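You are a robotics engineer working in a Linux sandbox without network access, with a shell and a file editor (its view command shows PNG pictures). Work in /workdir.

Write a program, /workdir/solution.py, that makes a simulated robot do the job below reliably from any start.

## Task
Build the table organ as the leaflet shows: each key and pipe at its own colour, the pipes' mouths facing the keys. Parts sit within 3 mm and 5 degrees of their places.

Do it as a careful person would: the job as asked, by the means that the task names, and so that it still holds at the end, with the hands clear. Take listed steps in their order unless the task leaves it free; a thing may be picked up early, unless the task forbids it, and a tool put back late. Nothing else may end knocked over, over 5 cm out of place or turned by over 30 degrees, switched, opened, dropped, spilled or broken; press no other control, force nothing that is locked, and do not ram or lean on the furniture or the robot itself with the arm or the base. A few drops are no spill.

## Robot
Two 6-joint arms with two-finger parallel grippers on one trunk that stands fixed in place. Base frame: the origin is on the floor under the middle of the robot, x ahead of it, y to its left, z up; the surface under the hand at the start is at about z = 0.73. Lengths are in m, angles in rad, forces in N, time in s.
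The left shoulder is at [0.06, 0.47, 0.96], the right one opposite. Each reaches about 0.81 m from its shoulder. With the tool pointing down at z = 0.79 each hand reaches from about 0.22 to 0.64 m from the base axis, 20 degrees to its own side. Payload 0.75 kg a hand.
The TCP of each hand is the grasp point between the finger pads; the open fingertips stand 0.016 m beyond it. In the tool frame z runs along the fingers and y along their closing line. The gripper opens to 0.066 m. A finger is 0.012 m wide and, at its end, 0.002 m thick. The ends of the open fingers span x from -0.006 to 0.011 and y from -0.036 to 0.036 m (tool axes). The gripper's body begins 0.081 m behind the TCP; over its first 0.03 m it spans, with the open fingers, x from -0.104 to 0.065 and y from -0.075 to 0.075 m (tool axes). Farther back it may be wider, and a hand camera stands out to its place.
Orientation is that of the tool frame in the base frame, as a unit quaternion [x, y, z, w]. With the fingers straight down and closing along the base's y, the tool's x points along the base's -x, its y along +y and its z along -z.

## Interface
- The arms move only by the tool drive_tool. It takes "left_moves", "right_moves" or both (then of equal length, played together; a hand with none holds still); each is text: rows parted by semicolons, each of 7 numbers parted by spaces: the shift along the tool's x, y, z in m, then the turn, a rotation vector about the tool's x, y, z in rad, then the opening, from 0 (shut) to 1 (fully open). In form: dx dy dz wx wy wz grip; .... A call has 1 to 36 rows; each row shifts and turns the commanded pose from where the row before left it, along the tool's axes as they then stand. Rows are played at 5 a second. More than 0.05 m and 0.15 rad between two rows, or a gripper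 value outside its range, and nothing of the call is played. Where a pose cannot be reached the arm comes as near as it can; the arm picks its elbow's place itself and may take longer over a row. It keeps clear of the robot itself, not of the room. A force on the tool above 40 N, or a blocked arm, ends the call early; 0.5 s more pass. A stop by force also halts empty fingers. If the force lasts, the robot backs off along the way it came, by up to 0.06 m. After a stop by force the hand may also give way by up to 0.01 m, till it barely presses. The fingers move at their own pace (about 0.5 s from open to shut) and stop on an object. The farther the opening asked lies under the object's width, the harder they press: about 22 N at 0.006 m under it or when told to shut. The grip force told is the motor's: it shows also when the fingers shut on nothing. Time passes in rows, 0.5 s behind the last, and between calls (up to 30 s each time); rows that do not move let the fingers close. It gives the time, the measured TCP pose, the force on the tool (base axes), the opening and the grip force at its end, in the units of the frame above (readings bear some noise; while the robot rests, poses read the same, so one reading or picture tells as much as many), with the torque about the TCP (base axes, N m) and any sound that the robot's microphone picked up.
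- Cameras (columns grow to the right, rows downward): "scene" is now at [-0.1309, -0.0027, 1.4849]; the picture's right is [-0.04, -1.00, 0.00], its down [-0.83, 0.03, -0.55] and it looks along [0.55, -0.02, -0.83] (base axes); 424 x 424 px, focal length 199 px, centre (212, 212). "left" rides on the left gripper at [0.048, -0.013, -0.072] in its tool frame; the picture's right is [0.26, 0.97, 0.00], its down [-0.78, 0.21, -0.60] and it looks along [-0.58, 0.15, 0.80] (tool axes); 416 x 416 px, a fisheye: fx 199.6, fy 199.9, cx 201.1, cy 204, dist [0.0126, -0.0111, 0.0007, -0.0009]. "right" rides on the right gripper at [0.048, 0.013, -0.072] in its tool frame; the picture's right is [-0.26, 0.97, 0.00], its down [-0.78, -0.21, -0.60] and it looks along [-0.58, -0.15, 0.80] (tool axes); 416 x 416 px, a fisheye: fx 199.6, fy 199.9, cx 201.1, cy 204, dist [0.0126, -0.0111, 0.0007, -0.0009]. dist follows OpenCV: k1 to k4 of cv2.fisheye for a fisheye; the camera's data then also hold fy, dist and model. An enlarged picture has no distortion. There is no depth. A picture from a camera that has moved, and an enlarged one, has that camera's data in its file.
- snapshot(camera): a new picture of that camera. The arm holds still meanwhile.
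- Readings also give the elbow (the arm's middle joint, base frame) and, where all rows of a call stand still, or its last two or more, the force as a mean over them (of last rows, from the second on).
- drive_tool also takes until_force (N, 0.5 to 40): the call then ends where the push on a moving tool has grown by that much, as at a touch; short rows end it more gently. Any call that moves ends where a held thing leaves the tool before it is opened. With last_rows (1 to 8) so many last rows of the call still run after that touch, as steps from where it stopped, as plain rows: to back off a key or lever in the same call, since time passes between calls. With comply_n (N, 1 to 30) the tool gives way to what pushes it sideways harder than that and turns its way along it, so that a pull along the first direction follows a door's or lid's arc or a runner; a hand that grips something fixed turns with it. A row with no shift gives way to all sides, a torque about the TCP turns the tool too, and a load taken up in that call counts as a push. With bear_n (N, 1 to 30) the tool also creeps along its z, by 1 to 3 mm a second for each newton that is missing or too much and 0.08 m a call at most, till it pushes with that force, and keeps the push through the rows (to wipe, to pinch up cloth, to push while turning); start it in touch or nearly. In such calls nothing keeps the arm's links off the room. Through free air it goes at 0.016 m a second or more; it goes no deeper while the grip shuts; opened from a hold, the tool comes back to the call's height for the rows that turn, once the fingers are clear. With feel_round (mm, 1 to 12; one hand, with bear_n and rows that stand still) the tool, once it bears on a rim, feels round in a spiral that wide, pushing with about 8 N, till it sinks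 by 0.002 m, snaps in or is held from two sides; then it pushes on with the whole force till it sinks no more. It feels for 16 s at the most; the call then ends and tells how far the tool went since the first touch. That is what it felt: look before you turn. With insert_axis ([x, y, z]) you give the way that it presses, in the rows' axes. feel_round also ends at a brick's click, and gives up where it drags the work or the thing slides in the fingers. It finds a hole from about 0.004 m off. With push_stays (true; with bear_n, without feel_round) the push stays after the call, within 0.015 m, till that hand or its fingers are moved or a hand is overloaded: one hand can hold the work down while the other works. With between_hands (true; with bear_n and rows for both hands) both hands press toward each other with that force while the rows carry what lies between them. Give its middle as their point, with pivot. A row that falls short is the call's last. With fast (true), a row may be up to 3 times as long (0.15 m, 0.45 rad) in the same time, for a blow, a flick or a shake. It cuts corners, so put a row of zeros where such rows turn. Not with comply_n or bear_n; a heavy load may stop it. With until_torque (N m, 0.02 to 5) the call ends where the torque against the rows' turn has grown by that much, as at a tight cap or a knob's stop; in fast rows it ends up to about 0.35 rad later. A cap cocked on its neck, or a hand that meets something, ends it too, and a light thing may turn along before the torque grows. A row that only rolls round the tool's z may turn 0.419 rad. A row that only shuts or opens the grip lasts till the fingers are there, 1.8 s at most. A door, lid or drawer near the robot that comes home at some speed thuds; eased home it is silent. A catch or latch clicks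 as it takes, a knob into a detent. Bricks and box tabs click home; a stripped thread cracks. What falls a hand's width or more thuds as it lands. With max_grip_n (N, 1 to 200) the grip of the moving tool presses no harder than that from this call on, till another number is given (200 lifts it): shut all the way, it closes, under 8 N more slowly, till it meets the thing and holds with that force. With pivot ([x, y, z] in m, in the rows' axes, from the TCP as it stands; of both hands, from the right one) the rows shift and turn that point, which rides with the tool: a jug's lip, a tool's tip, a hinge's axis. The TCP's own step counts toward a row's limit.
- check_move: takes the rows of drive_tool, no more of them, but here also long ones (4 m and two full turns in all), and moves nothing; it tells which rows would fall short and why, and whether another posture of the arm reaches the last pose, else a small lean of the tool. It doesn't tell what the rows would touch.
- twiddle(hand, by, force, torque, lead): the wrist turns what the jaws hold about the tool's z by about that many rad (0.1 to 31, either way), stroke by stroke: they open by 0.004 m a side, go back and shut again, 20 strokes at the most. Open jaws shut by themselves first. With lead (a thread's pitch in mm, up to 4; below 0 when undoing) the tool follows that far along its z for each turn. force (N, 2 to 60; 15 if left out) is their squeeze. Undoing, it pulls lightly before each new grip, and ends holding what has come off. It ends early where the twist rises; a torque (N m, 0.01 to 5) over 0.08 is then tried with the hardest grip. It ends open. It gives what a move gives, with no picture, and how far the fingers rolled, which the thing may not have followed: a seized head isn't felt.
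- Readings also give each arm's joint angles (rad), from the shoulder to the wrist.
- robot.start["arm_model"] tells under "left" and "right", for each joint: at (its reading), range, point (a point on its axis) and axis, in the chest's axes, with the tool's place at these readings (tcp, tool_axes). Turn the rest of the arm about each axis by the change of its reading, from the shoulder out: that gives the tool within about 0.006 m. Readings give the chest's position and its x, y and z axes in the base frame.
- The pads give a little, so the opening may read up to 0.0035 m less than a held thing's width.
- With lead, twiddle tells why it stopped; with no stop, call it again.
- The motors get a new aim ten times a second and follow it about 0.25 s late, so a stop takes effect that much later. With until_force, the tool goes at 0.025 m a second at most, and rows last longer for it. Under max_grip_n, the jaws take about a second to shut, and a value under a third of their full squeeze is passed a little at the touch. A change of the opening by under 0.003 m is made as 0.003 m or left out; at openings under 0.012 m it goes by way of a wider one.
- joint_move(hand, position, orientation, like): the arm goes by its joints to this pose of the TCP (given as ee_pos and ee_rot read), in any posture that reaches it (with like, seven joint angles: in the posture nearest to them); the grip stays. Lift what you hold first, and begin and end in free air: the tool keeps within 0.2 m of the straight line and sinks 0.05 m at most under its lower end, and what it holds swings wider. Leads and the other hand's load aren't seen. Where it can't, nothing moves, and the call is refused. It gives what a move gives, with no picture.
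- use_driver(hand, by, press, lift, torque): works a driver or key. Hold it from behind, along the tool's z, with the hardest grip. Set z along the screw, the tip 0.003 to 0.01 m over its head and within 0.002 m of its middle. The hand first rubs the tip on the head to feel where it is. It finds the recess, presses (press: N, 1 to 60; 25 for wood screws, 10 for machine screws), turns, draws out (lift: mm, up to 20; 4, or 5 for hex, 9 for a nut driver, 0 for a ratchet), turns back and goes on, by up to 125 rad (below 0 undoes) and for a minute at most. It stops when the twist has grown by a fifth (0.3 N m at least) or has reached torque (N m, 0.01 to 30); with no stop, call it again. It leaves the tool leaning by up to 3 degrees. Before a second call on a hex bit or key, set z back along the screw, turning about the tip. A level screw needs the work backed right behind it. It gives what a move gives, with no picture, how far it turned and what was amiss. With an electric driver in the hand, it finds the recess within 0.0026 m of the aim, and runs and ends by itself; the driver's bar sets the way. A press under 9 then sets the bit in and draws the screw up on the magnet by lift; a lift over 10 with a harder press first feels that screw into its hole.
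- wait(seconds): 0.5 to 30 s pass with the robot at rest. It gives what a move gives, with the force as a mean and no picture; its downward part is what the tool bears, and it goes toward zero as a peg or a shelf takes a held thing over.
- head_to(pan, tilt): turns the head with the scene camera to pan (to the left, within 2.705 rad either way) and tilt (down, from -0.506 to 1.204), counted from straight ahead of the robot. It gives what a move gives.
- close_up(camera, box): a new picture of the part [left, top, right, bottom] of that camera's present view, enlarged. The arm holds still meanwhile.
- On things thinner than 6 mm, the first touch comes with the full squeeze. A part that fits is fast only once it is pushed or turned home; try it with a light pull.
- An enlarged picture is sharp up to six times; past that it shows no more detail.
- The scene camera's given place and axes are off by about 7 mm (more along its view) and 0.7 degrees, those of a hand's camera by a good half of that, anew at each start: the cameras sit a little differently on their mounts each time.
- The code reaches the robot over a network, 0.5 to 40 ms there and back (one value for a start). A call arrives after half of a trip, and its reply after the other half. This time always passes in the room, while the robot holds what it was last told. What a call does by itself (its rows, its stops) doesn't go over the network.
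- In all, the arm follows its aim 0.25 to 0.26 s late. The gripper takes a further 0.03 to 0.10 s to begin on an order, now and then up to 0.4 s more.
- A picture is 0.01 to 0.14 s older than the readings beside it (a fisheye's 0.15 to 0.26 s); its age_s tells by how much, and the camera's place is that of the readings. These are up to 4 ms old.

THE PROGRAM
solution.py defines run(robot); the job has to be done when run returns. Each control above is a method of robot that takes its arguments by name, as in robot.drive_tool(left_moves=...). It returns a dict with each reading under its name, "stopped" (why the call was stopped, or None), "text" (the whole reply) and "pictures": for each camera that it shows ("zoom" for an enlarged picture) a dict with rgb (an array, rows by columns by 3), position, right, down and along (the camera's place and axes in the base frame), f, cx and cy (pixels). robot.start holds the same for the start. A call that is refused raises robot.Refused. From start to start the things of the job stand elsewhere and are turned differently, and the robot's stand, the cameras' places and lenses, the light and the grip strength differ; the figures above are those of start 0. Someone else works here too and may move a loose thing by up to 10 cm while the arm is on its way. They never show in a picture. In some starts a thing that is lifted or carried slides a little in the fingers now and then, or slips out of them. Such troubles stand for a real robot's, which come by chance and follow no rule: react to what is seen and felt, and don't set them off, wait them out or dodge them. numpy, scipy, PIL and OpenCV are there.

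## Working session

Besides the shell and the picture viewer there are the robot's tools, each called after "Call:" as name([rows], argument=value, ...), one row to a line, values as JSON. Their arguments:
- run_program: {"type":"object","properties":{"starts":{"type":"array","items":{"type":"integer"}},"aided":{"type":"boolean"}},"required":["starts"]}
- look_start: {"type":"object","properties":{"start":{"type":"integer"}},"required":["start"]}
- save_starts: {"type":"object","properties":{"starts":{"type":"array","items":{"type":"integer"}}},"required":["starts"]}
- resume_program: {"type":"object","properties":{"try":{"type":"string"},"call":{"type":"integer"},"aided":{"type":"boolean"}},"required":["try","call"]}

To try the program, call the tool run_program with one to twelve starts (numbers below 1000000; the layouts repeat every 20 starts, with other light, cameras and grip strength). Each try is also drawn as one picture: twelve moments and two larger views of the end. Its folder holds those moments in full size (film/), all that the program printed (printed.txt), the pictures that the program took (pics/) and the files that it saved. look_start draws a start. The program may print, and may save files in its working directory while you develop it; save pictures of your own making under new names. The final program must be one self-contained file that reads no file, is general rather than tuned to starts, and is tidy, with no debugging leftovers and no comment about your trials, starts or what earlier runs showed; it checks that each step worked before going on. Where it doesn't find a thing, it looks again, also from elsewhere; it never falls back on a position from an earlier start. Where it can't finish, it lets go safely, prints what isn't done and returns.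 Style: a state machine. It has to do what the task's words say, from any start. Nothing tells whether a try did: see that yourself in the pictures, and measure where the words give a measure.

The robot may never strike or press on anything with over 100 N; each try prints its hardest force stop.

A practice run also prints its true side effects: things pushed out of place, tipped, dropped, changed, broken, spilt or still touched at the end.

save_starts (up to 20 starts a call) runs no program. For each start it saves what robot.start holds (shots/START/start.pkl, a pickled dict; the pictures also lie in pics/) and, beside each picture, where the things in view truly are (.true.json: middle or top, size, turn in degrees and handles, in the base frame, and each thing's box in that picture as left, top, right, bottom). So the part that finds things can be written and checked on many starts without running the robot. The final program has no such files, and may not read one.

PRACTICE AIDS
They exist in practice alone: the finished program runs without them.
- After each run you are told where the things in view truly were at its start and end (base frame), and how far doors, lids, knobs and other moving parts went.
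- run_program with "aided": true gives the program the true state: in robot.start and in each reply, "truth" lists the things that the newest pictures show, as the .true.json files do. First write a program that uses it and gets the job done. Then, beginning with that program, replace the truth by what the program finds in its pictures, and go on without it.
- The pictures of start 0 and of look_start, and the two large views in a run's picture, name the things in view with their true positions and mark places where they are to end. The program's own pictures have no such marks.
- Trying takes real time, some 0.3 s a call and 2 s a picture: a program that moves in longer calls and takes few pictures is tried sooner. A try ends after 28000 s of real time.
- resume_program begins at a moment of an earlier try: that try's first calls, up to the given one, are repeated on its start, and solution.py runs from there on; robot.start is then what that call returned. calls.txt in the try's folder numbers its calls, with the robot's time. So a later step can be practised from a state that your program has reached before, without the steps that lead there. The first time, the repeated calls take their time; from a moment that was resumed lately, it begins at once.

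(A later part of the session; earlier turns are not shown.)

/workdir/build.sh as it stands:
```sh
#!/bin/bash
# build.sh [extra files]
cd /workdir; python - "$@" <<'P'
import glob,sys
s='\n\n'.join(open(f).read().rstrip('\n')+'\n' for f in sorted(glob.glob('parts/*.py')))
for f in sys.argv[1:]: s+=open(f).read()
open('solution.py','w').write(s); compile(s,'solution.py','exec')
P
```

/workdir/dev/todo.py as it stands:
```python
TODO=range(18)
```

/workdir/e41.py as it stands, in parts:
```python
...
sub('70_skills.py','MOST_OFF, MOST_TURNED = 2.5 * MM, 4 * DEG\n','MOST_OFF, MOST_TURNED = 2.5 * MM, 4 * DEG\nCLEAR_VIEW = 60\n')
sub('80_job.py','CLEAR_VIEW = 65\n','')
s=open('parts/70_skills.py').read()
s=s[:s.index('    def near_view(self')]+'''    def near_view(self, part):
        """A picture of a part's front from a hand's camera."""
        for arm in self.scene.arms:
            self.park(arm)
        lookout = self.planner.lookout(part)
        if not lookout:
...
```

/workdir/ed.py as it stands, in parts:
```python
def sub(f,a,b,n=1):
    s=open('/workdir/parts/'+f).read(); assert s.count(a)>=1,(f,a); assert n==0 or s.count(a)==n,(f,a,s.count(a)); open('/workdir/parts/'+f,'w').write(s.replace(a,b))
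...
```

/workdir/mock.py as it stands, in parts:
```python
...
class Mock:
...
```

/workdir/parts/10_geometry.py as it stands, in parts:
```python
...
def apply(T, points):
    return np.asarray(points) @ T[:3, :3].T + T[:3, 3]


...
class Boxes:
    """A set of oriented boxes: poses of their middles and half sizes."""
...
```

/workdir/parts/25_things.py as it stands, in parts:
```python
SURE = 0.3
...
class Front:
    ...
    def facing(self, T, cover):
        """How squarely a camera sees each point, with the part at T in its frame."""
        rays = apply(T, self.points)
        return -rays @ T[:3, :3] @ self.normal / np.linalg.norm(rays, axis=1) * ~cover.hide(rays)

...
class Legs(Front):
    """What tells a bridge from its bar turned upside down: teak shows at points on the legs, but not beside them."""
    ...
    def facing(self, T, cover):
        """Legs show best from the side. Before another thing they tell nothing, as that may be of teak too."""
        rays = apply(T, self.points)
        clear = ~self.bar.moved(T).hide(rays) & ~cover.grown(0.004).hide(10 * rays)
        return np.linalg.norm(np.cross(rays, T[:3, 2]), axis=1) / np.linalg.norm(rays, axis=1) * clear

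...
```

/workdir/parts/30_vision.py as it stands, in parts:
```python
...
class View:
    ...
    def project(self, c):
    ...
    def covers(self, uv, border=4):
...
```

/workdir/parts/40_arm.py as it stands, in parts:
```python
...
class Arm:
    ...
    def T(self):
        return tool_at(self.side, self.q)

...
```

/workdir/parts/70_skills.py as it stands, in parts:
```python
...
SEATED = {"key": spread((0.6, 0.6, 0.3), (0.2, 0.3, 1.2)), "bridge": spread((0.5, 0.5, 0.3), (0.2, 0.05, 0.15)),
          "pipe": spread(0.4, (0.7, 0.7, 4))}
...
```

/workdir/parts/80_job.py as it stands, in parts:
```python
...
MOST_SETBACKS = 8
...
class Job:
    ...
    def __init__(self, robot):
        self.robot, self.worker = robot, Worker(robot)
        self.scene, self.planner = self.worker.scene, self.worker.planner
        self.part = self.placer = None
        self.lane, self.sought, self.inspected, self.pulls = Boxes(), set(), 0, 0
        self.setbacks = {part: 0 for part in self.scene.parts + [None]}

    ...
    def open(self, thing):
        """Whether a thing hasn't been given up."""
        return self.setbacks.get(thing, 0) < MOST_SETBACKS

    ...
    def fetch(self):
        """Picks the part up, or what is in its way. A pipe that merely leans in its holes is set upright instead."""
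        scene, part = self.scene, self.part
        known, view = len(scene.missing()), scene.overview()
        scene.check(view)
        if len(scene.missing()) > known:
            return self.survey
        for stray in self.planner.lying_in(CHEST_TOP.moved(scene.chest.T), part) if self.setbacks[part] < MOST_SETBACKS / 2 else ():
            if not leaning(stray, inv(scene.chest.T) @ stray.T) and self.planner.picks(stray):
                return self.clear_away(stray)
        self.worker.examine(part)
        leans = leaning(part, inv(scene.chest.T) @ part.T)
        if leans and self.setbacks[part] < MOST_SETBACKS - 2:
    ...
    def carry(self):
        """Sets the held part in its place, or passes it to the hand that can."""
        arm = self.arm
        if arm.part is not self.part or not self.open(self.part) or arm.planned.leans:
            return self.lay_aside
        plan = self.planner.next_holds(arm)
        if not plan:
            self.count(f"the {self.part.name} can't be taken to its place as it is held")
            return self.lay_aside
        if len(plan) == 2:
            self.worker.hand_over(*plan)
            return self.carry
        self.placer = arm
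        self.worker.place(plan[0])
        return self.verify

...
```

```bash
cd /workdir && export OMP_NUM_THREADS=1; python mock.py -v slip=0.01 10:7 2>&1 | tail -40 | cut -c1-200; cat mock.py
```

```text
  next right tip[0. 9. 6.] z[-0.   0.2 -1. ] q[ 0.6  0.6  1.5 -0.2  0.9 -2.4] gap9 cost0.33
[474] purple key: right tip[ 0. 10.  5.] z[ 0.  0. -1.] q[ 0.1  0.5  2.   0.   0.6 -0.1] gap16 cost0.05
  next right tip[-0. 10.  4.] z[-0.  0. -1.] q[ 0.5  0.7  1.3 -0.   1.1  0.5] gap9 cost0.51
[516] pink key: right tip[ 0. 10.  5.] z[ 0.  0. -1.] q[0.1 0.8 1.3 0.  1.  0.1] gap16 cost0.05
  next right tip[-0. 11.  3.] z[ 0. -0. -1.] q[0.4 0.7 1.4 0.  1.1 0.5] gap9 cost0.74
[560] key rail: right tip[ 0.  0. 24.] z[ 0.3  0.  -1. ] q[ 0.9  0.5  1.9 -0.2  0.9  2.6] gap16 cost0.02
  next right tip[-0.  0. 25.] z[ 0.2 -0.  -1. ] q[ 0.5  0.8  1.1  0.2  1.1 -1.1] gap9 cost1.74
   ## 591 slip key rail
      lies at [ 0.411 -0.061  0.758] in chest [-0.081 -0.137 -0.038] axes [[-0.1, 1.0, 0.0], [-1.0, -0.1, 0.0], [0.0, 0.0, 1.0]]
Setback: the right arm was stopped: left the tool.
  examined key rail [0. 0.]
[608] key rail: right tip[36.  0. 23.] z[ 0.  0. -1.] q[0.9 1.  1.  0.  1.2 2.4] gap11 cost0.21
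  next right tip[36. -0. 23.] z[-0.  0. -1.] q[ 0.5  0.8  1.   0.   1.2 -1. ] gap14 cost2.06
[670] pipe rack: right tip[-36.   0.  31.] z[ 0.7  0.  -0.7] q[-0.6  0.6  2.1  1.7  0.5  0.8] gap16 cost0.33
  next right tip[-38.  -0.  35.] z[ 0.7 -0.  -0.7] q[0.2 0.9 1.1 0.8 1.1 1.5] gap14 cost0.81
   ## 688 slip pipe rack
      lies at [ 0.68  -0.23   0.746] in chest [ 0.073  0.141 -0.05 ] axes [[0.1, 1.0, 0.0], [-0.0, 0.0, 1.0], [1.0, -0.1, 0.0]]
Setback: the right arm was stopped: left the tool.
  examined pipe rack [0. 0.]
[704] pipe rack: right tip[-72.  -1.  36.] z[ 0.5 -0.8  0.2] q[0.1 1.1 0.9 0.6 0.9 1.4] gap11 cost1.56
Setback: the pipe rack isn't in the hand as it should be.
   ## 731 aside
  examined pipe rack [0. 0.]
[743] pipe rack: right tip[ 0. -4. 36.] z[ 0. -1.  0.] q[ 0.3  0.5  2.1 -0.   0.6 -1.9] gap16 cost0.00
  next right tip[ 0. -3. 36.] z[-0. -1.  0.] q[0.8 0.2 1.8 0.3 0.9 0.2] gap14 cost0.36 | left tip[-36.   0.  31.] z[ 0.5  0.  -0.9] q[ 0.8  0.7  1.4 -1.5 -0.7 -0.4] gap14 cost0.00
  next left tip[-38.   0.  33.] z[ 0.5 -0.  -0.9] q[ 0.7  0.5  1.7  1.4  0.8 -1.9] gap14 cost0.16 | right tip[36.  0. 31.] z[-0.7  0.  -0.7] q[0.9 0.4 1.4 0.1 1.2 2.5] gap14 cost0.00
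Setback: the pipe rack isn't where it was.
  next left tip[-37.   0.  39.] z[0.5 0.  0.9] q[0.7 0.5 1.9 2.2 1.1 1.7] gap14 cost0.09 | right tip[ 0.  0. 31.] z[-0.5  0.  -0.9] q[0.7 0.7 1.9 2.1 1.3 1.7] gap14 cost0.00
Setback: the pipe rack isn't in the hand as it should be.
  next left tip[-37.  -0.  39.] z[0.5 0.  0.9] q[ 0.4  0.4  2.1  1.7  1.3 -2.2] gap14 cost0.23 | right tip[36.  0. 32.] z[-0.8  0.  -0.6] q[ 0.8  0.6  1.6  1.9  0.7 -1.8] gap14 cost0.00
Setback: the pipe rack isn't in the hand as it should be.
  next left tip[-37.   0.  39.] z[0.5 0.  0.9] q[0.9 0.8 1.6 2.6 1.3 2. ] gap14 cost0.14 | right tip[36.  0. 31.] z[-0.5  0.  -0.9] q[0.5 0.1 2.3 1.7 1.1 2.4] gap14 cost0.00
Setback: the pipe rack isn't in the hand as it should be.
  next left tip[-37.   0.  39.] z[0.5 0.  0.9] q[ 0.8  0.2  1.5 -2.7 -1.1 -0.4] gap14 cost0.37 | right tip[36.  0. 31.] z[ 0.7  0.  -0.7] q[ 0.8  0.7  1.5  1.7  1.2 -1.9] gap14 cost0.00
Setback: the pipe rack isn't in the hand as it should be.
  next left tip[-37.   0.  39.] z[0.5 0.  0.9] q[ 1.   0.9  1.6  2.6  1.3 -2.4] gap14 cost0.30 | right tip[72.  0. 31.] z[-0.7  0.  -0.7] q[ 0.4  0.3  1.8  1.3  1.2 -1.5] gap14 cost0.00
Setback: the pipe rack isn't in the hand as it should be.
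   ## 875 aside
Not in place: pipe rack, red pipe, orange pipe, yellow pipe, green pipe, teal pipe, blue pipe, purple pipe, pink pipe.

# kinematic stand-in for the robot: python mock.py [-v] [slip=p] [move=p] layout[:seed]...
exec(open('f2.py').read().split("if __name__")[0])
import io,contextlib,traceback
FRICTION=FRICTION*0; FRICTION_PER_LOAD=FRICTION*0; SAG_PER_LOAD=FRICTION*0; READING_STEP=0
OPT=dict(slip=0.,move=0.,lean=.1,jam=.05,noise=1.)
class Mock:
    class Refused(Exception): pass
    def __init__(s,n,seed):
        Mock.now=s; s.n=n; s.rng=np.random.default_rng(seed*100+n); w=world(n); s.W=w.scene; s.start=w.robot.start; s.calls=0; s.hits={}; s.events=[]
        s.q={a:np.array(s.start[a+'_joint angles'])[JOINTS] for a in SIDES}; s.w={a:.066 for a in SIDES}; s.held={a:None for a in SIDES}
        s.T={t.name:t for t in [s.W.chest,s.W.stand]+s.W.parts}; s.moved=False; s.order=[]
        for p in s.W.parts:
            while p.T is None: s.scatter(p,np.array([.4,-.35]),.1,True)
    def ev(s,t): s.events.append(t); print('   ## %d %s'%(s.calls,t))
    def reply(s,stopped=None):
        s.calls+=1; r={'stopped':stopped,'text':''}
        for a in SIDES: r[a+'_joint angles']=np.insert(s.q[a],2,0); r[a+'_gripper_width']=s.w[a]
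        return r
    def others(s,*but): return sum((t.boxes() for t in s.T.values() if t not in but),DECK)
    def scatter(s,p,xy,sd,rest=False):
        for k in range(3000):
            r=p.rests[0] if rest or p.kind!='pipe' and s.rng.random()<.35 else p.falls[s.rng.integers(len(p.falls))]
            yaw=yaw_of(p.T)+s.rng.normal(0,.3+k/300) if p.T is not None and p.kind=='bridge' else s.rng.uniform(-4,4)
            T=flat(*xy+s.rng.normal(0,sd*(1+k/100),2),TABLE,yaw)@r.T@shift(*-p.surface.mean(0)*(r.axis is Z)); P=apply(T,p.surface)
            if P[:,0].min()>.25 and P[:,0].max()<.72 and np.abs(P[:,1]).max()<.55 and s.others(p).clearance(P)>.002 and p.shape.boxes.moved(T).clearance(apply(s.W.chest.T,s.W.chest.surface))>0: p.T=T; return
    def setq(s,a,q):
        s.q[a]=q; T=tool_at(a,q); h=s.held[a]; o='left' if a=='right' else 'right'
        if h and h[0].name=='chest':
            c=h[0]; hd=apply(h[1],FINGERTIP); st=(apply(T,FINGERTIP)-apply(c.T,hd))*[1,1,0]; s.W.put(c,trailed(c.T,hd,st))
        elif h: h[0].T=T@inv(h[1])
        mine=[h[0]] if h else []; pts=np.vstack([HAND_POINTS,finger_points(s.w[a])])
        for t in s.T.values():
            if t in mine or t.T is None: continue
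            d=min(t.boxes().clearance(apply(T,pts),.01),t.boxes().clearance(np.linspace(*chain(a,q)[:2],11),.06)-LIMB_RADIUS)
            if t.name=='chest' and s.w[a]<.0185 and not h and abs(s.w[a]-.0176)<.001: d+=.012
            if h and h[0].name!='chest' and t.name not in('chest','pipe stand') and (t.name!='pipe rack' or t.seat is None): d=min(d,t.boxes().clearance(apply(h[0].T,h[0].surface),.01))
            if d<-.002: s.hit(a,t.name,d)
        d=arm_room(a,q,pts,arm_boxes(o,s.q[o],s.w[o])+FIXTURES+DECK,.01)
        if d<-.002: s.hit(a,'robot',d)
    def hit(s,a,n,d):
        k=(a,n,s.calls//10)
        if k not in s.hits: s.ev('HIT %s %s %.0f'%(a,n,d*1e3))
        s.hits[k]=d
    def slip(s,a):
        h=s.held[a]
        if h and h[0].name!='chest' and not all(s.held.values()) and h[0].T[2,3]>.77 and s.rng.random()<OPT['slip'] and sum('slip' in e for e in s.events)<3:
            s.held[a]=None; s.w[a]=0.; s.scatter(h[0],apply(h[0].T,h[0].surface).mean(0)[:2],.025); s.ev('slip '+h[0].name); print('      lies at',apply(h[0].T,h[0].surface).mean(0).round(3),'in chest',apply(inv(s.W.chest.T)@h[0].T,h[0].surface).mean(0).round(3),'axes',h[0].T[:3,:3].T.round(1).tolist()); return 'left the tool'
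    def joint_move(s,hand,position,orientation,like):
        a,b=s.q[hand],np.array(like)[JOINTS]
        if not s.moved and s.rng.random()<OPT['move'] and np.abs(a-b).max()>.3:
            c=[t for t in s.T.values() if getattr(t,'seat',None) is None and getattr(t,'kind','')!='pipe' and t is not s.W.stand and not any(h and h[0] is t for h in s.held.values()) and not s.W.riders(t)]
            for k in range(200 if c else 0):
                t=c[s.rng.integers(len(c))]; T=shift(*s.rng.uniform(-.07,.07,2))@t.T@flat(0,0,0,s.rng.normal(0,.2)); P=apply(T,t.surface)
                if P[:,0].min()>.25 and P[:,0].max()<.74 and (s.others(t)+sum((arm_boxes(x,s.q[x],.066) for x in SIDES),arm_boxes(hand,b,.066))).clearance(P)>.012: t.T=T; s.moved=True; s.ev('moved '+t.name); break
        for t in np.linspace(0,1,int(np.abs(b-a).max()/.08)+2)[1:]: s.setq(hand,a+t*(b-a))
        return s.reply(s.slip(hand))
    def drive_tool(s,**k):
        (a,txt),=k.items(); a=a[:-6]; T=tool_at(a,s.q[a]); rows=[np.array(r.split(),float) for r in txt.split(';')]
        if len(rows)>36 or any(np.linalg.norm(r[:3])>.05 or np.linalg.norm(r[3:6])>.15 for r in rows): raise s.Refused('rows')
        for r in rows:
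            T=T@from_twist(r[:6]); qs=postures(a,T)
            if np.abs(r[:6]).max()>1e-5: s.setq(a,min(qs,key=lambda q:np.abs(q-s.q[a]).sum()))
            s.fingers(a,r[6]*FULL_OPENING)
        return s.reply(s.slip(a) if len(rows)>2 else None)
    def fingers(s,a,w):
        T=tool_at(a,s.q[a]); h=s.held[a]
        if h and w>s.w[a]:
            s.held[a]=None; s.w[a]=w; p=h[0]
            if p.name=='chest' or any(x and x[0] is p for x in s.held.values()): return
            D=inv(s.W.chest.T)@p.T; H=p.home_near(D); m=apply(D,p.feet)-apply(H,p.feet)
            if np.abs(m[:,:2]).max()<.0025 and m[:,2].max()<.009 and apart(D,H)[1]<.2:
                p.seat=H@pose(Rx(2.2*DEG)) if p.kind=='pipe' and s.rng.random()<OPT['lean'] else H; p.T=s.W.chest.T@p.seat; s.order.append(s.W.parts.index(p)); return
            for r in p.rests*(p.kind!='pipe')+p.falls:
                F=p.T@inv(r.T)
                if tilt_of(F)<30*DEG and apply(p.T,p.surface)[:,2].min()<TABLE+.006: p.T=levelled(F,TABLE)@r.T; return
            s.scatter(p,p.T[:2,3],.02); s.ev('let fall '+p.name)
        elif not h:
            if w<s.w[a]-1e-4 and w<.005:
                pad=apply(T,FINGERTIP-Z*.003)
                for t in s.W.parts+[s.W.chest]:
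                    i=t.boxes().distances(pad).argmin()
                    if t.boxes().distances(pad)[i]<.004:
                        g=inv(t.T)@T
                        if t.name=='chest': s.w[a]=.0104
                        else:
                            g=t.squared(g); t.seat=None; ax=np.abs(g[:3,1]).argmax(); s.w[a]=(.0145 if t.kind=='key' and ax==2 else 2*t.shape.boxes.half[0][ax])-.001; g=g@from_twist(s.rng.normal(0,[.0007,0,.0012,0,.02,0])*OPT['noise']); t.T=T@inv(g)
                        s.held[a]=(t,g); return
            s.w[a]=w
    def wait(s,seconds): return s.reply()
    def head_to(s,**k): return s.reply()
def _hand(sc,arm):
    arm.settle(); sc.robot.calls+=1; v=copy(sc.lens[arm.side]); v.T=arm.T@arm.mount; v.cov=HAND_ERROR; return v
def _aim(sc):
    sc.lens={k:View(p,sc.white[k]) for k,p in sc.robot.start['pictures'].items()}; v=sc.head=copy(sc.lens['scene'])
    v.T=v.read=pose(np.array([[0,-1,0],[-np.sin(.9),0,-np.cos(.9)],[np.cos(.9),0,-np.sin(.9)]]).T,v.T[:3,3]); v.focal=v.focal*3.3; v.centre=np.array([636.,300.]); v.image=np.zeros((600,1272,1),'u1'); v.cov=spread(1.5,.15)
def _measure(sc,view,thing,cov,T=None,least=.5,in_hand=False,fewest=20):
    R=sc.robot; T=thing.T if T is None else T; true=R.T[thing.name].T; seen=inv(view.T)@T; cov=cov if in_hand else cov+carried(view.cov,seen)
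    if getattr(thing,'kind','')=='bridge': true=min((true,true@pose(Rz(np.pi))),key=lambda A:apart(A,T)[1])
    share=.95; cover=sc.cover(view,thing); shape=sc.shape_of(thing); best=min(thing.twins,key=lambda w:apart(true@w,T)[1])
    if not np.allclose(best,np.eye(4)): true=true@best; share=.75
    line=Outline(view,shape,inv(view.T)@true,cover); n=(line.inner!=line.outer).sum(); xi=to_twist(inv(T)@true); S=np.linalg.inv(cov+spread(1,.4))
    if n<21 or xi@S@xi>30: return None
    J=edge_jacobian(view,line,inv(view.T)@true)*np.sqrt(line.weight)[:,None]
    return Fit(true@from_twist(R.rng.normal(0,[.00015]*3+[.0005]*3)),J.T@J,true,np.linalg.inv(cov+1e-14*np.eye(6)),int(n*share),n)
def _find(sc,view,thing,fallen=False):
    T=sc.robot.T[thing.name].T
    if tilt_of(T)>.5 and not fallen: return None
    if tilt_of(T)>.5 and len(thing.twins)>1 and sc.robot.rng.random()<.6:
        ok=[T@w for w in thing.twins if abs((T@w)[2,2]-T[2,2])<.1 or (T@w)[2,2]<.5 and thing.kind=='key']; T=ok[sc.robot.rng.integers(len(ok))]
    f=_measure(sc,view,thing,ROUGHLY,T)
    if f: f.share=.9
    return f
def _offsets(sc,sights,head=None):
    if head: sc.calibrated=True; sc.chest.T=sc.robot.W.chest.T.copy()
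def _count(sc,*a): sc.robot.calls+=1; return sc.head
Scene.hand_view=_hand; Scene.aim_head=_aim; Scene.head_view=_count; Scene.overview=_count; Scene.measure=_measure; Scene.find=_find; Scene.fit_offsets=_offsets; Scene.fit_mount=lambda *a:None
def _clutter(sc,v): sc.clutter=Boxes.of(((.78,-.6,TABLE),(.9,.6,1.)))
Scene.mark_clutter=_clutter
def _table(sc,v): sc.table=np.array([(.29,-.7),(.72,.52)] if sc.robot.n in(9,10) else [(.275,-.68),(.72,.61)])
Scene.mark_table=_table; Scene.mark_deck=lambda *a:None
def _support(f,view,T,cover):
    R=Mock.now; name=next(p.name for p in R.job.scene.parts if p.front is f); rays=apply(T,f.points)
    s=np.mean((f.facing(T,cover)>.25)*view.covers(view.project(rays)))*(.8 if apart(view.T@T,R.T[name].T)[1]<.7 else -.8)
    return s if abs(s)>SURE/2 else 0.
Front.support=_support
def _wrap(cls,name,after):
    old=getattr(cls,name)
    def new(*a,**k):
        r=old(*a,**k); after(r,*a,**k); return r
    setattr(cls,name,new)
def _desc(h): g=h.grasp.T; return '%s tip%s z%s q%s gap%.0f cost%.2f'%(h.arm.side,(apply(g,FINGERTIP)*1e3).round(0),g[:3,2].round(1),h.qs[0].round(1),h.gap*1e3,h.cost)
_wrap(Planner,'first_hold',lambda h,s,p,*a:print('[%d] %s:'%(s.scene.robot.calls,p.name),_desc(h)))
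_wrap(Planner,'next_holds',lambda hs,s,a:(print('  next',' | '.join(_desc(h) for h in hs)),s.scene.robot.events.append('swap') if len(hs)==2 else 0))
_wrap(Planner,'pull',lambda r,s:r and s.scene.robot.ev('pull %s'%((r[1].T-r[0].T)[:2,3]*1e3).round(0)))
_wrap(Worker,'examine',lambda r,w,p:len(p.support)>1 and print('  examined',p.name,p.support.round(1)))
_wrap(Worker,'set_down',lambda r,w,a,k:w.robot.ev('aside'))
_wrap(Job,'count',lambda r,j,t:isinstance(t,(Trouble,str)) or traceback.print_exc(file=sys.stdout))
def trial(n,seed,verbose):
    R=Mock(n,seed); t=time.time(); buf=io.StringIO()
    with contextlib.redirect_stdout(buf):
        try: J=R.job=Job(R); J.run()
        except Exception: traceback.print_exc(file=sys.stdout)
    txt=buf.getvalue(); open('tmp/mock_%d_%d.txt'%(n,seed),'w').write(txt)
    bad=[p.name for p in R.W.parts if p.seat is None or not in_place(p,p.seat)]; E=R.events
    from collections import Counter
    print('%d:%d'%(n,seed),'OK' if not bad else 'FAIL %s'%bad[:3],'calls',R.calls,'%.0fs'%(time.time()-t),'swaps',E.count('swap'),'aside',E.count('aside'),[e for e in E if e not in('swap','aside')][:8],
          dict(Counter(l[9:60] for l in txt.splitlines() if l.startswith('Setback') and not any(w in l for w in('left the tool',"pipe doesn't sit")))),'TRACEBACK'*('Traceback' in txt),flush=True)
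    if verbose: print(txt)
    return R,J
if __name__=='__main__':
    for a in sys.argv[1:]:
        if '=' in a: OPT[a.split('=')[0]]=float(a.split('=')[1])
        elif a!='-v': trial(int(a.split(':')[0]),int((a+':0').split(':')[1]),'-v' in sys.argv)
```

```bash
cd /workdir && python - <<'E'
import glob,re
for f in sorted(glob.glob('runs/0[45]*/full.txt')):
    seq=[]
    for l in open(f):
        if l.startswith('Setback'): seq.append(l[9:48].strip())
        elif l.startswith(('survey','  SEATED','  set down')):
            if len(seq)>=3: print(f[5:19],len(seq),l[:9],[s[-26:] for s in seq[:6]])
            seq=[]
E
```

```text
044_start1129/ 3 survey [4 ['is held the wrong way roun', "can't be taken to its plac", 'ree spot for the teal key.']
045_start245/f 3 survey [1 [" orange key doesn't go in.", "e pink pipe doesn't go in.", "ed pipe doesn't sit right."]
045_start245/f 6   set dow ["orange pipe doesn't go in.", "ge pipe can't be lined up.", "eft arm can't reach there.", "eft arm can't reach there.", "eft arm can't reach there.", 'eft arm finds no free way.']
045_start245/f 7   set dow [" green pipe doesn't go in.", " green pipe doesn't go in.", " green pipe doesn't go in.", " green pipe doesn't go in.", " green pipe doesn't go in.", " green pipe doesn't go in."]
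046_start278/f 3 survey [1 ["the red key doesn't go in.", "he blue key doesn't go in.", "ue pipe doesn't sit right."]
048_start301/f 4 survey [6 ["the red key doesn't go in.", "the red key doesn't go in.", "the red key doesn't go in.", 'ht hand has met something.']
050_start354/f 4 survey [1 ['ipe has to be set in anew.', "pe isn't in the hand as it", "pe isn't in the hand as it", "ed pipe doesn't sit right."]
051_start358/f 8   set dow ["isn't in the hand as it sh", "isn't in the hand as it sh", "isn't in the hand as it sh", "isn't in the hand as it sh", "isn't in the hand as it sh", "isn't in the hand as it sh"]
```

```bash
cd /workdir && cat > e91.py <<'E'
exec(open('ed.py').read())
J='80_job.py'
sub(J,'''        self.lane, self.sought, self.inspected, self.pulls = Boxes(), set(), 0, 0
''','''        self.lane, self.sought, self.inspected, self.pulls, self.patience = Boxes(), set(), 0, 0, 0
''')
sub(J,'''        scene, part = self.scene, self.part
        known, view =''','''        scene, part = self.scene, self.part
        self.patience = min(self.setbacks[part] + MOST_SETBACKS / 2, MOST_SETBACKS)
        known, view =''')
sub(J,'''        """Sets the held part in its place, or passes it to the hand that can."""
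        arm = self.arm
        if arm.part is not self.part or not self.open(self.part) or arm.planned.leans:
''','''        """Sets the held part in its place, or passes it to the hand that can. After many setbacks it is laid down, to be taken anew."""
        arm = self.arm
        if arm.part is not self.part or self.setbacks[self.part] >= self.patience or arm.planned.leans:
''')
E
python e91.py && ./build.sh dev/debug.py dev/todo.py && python - <<'E'
s=open('/workdir/mock.py').read()
s=s.replace("Front.support=_support\n","""Front.support=_support
def _legs(f,view,T,cover):
    R=Mock.now; name=next(p.name for p in R.job.scene.parts if p.front is f); rays=apply(T,f.points)
    s=np.mean((f.facing(T,cover)>.25)*view.covers(view.project(rays)))*((view.T@T)[:3,2]@R.T[name].T[:3,2]>.7)
    return 1.6*s if s>SURE/4 else 0.
Legs.support=_legs
""")
open('/workdir/mock.py','w').write(s)
E
export OMP_NUM_THREADS=1; (python mock.py slip=0.01 10:7 2:7 4:7 > tmp/ma.txt 2>&1 & python mock.py slip=0.01 6:7 8:7 13:7 > tmp/mb.txt 2>&1; wait); cat tmp/ma.txt tmp/mb.txt | cut -c1-350
```

```text
10:7 OK calls 1218 69s swaps 6 aside 2 ['slip red key', 'slip key rail'] {"the red key isn't in the hand as it should be.": 1} 
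2:7 FAIL ['pipe rack', 'red pipe', 'orange pipe'] calls 715 27s swaps 3 aside 1 ['slip pipe rack'] {"the red key can't be taken to its place as it is he": 1, 'no hand can reach the pipe rack.': 7} 
4:7 OK calls 1271 72s swaps 11 aside 1 [] {"the red key can't be taken to its place as it is he": 1} 
6:7 OK calls 1265 70s swaps 12 aside 0 [] {} 
8:7 OK calls 1401 87s swaps 10 aside 1 ['slip orange key', 'slip teal key', 'slip teal pipe', 'HIT right chest -3'] {"the teal pipe can't be taken to its place as it is ": 1} 
13:7 FAIL ['red key'] calls 1720 89s swaps 12 aside 1 ['slip red key', 'slip green pipe', 'slip purple pipe'] {"the red key isn't to be seen.": 7, "the pipe rack isn't in the hand as it should be.": 1} 
```

```bash
cd /workdir && grep -A1 "slip" tmp/mock_2_7.txt tmp/mock_13_7.txt | cut -c1-200
```

```text
tmp/mock_2_7.txt:   ## 616 slip pipe rack
tmp/mock_2_7.txt-      lies at [ 0.603 -0.015  0.746] in chest [ 0.033  0.122 -0.05 ] axes [[-0.2, -1.0, 0.0], [0.0, -0.0, -1.0], [1.0, -0.2, 0.0]]
--
tmp/mock_13_7.txt:   ## 118 slip red key
tmp/mock_13_7.txt-      lies at [0.351 0.015 0.736] in chest [-0.071 -0.11  -0.06 ] axes [[-1.0, -0.0, -0.0], [-0.0, 1.0, 0.0], [0.0, 0.0, -1.0]]
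--
tmp/mock_13_7.txt:   ## 1028 slip green pipe
tmp/mock_13_7.txt-      lies at [ 0.301 -0.007  0.742] in chest [-0.049 -0.16  -0.054] axes [[1.0, 0.2, 0.0], [0.0, 0.0, -1.0], [-0.2, 1.0, 0.0]]
--
tmp/mock_13_7.txt:   ## 1561 slip purple pipe
tmp/mock_13_7.txt-      lies at [ 0.318 -0.063  0.741] in chest [ 0.007 -0.143 -0.055] axes [[1.0, 0.3, 0.0], [0.0, 0.0, -1.0], [-0.3, 1.0, 0.0]]
```

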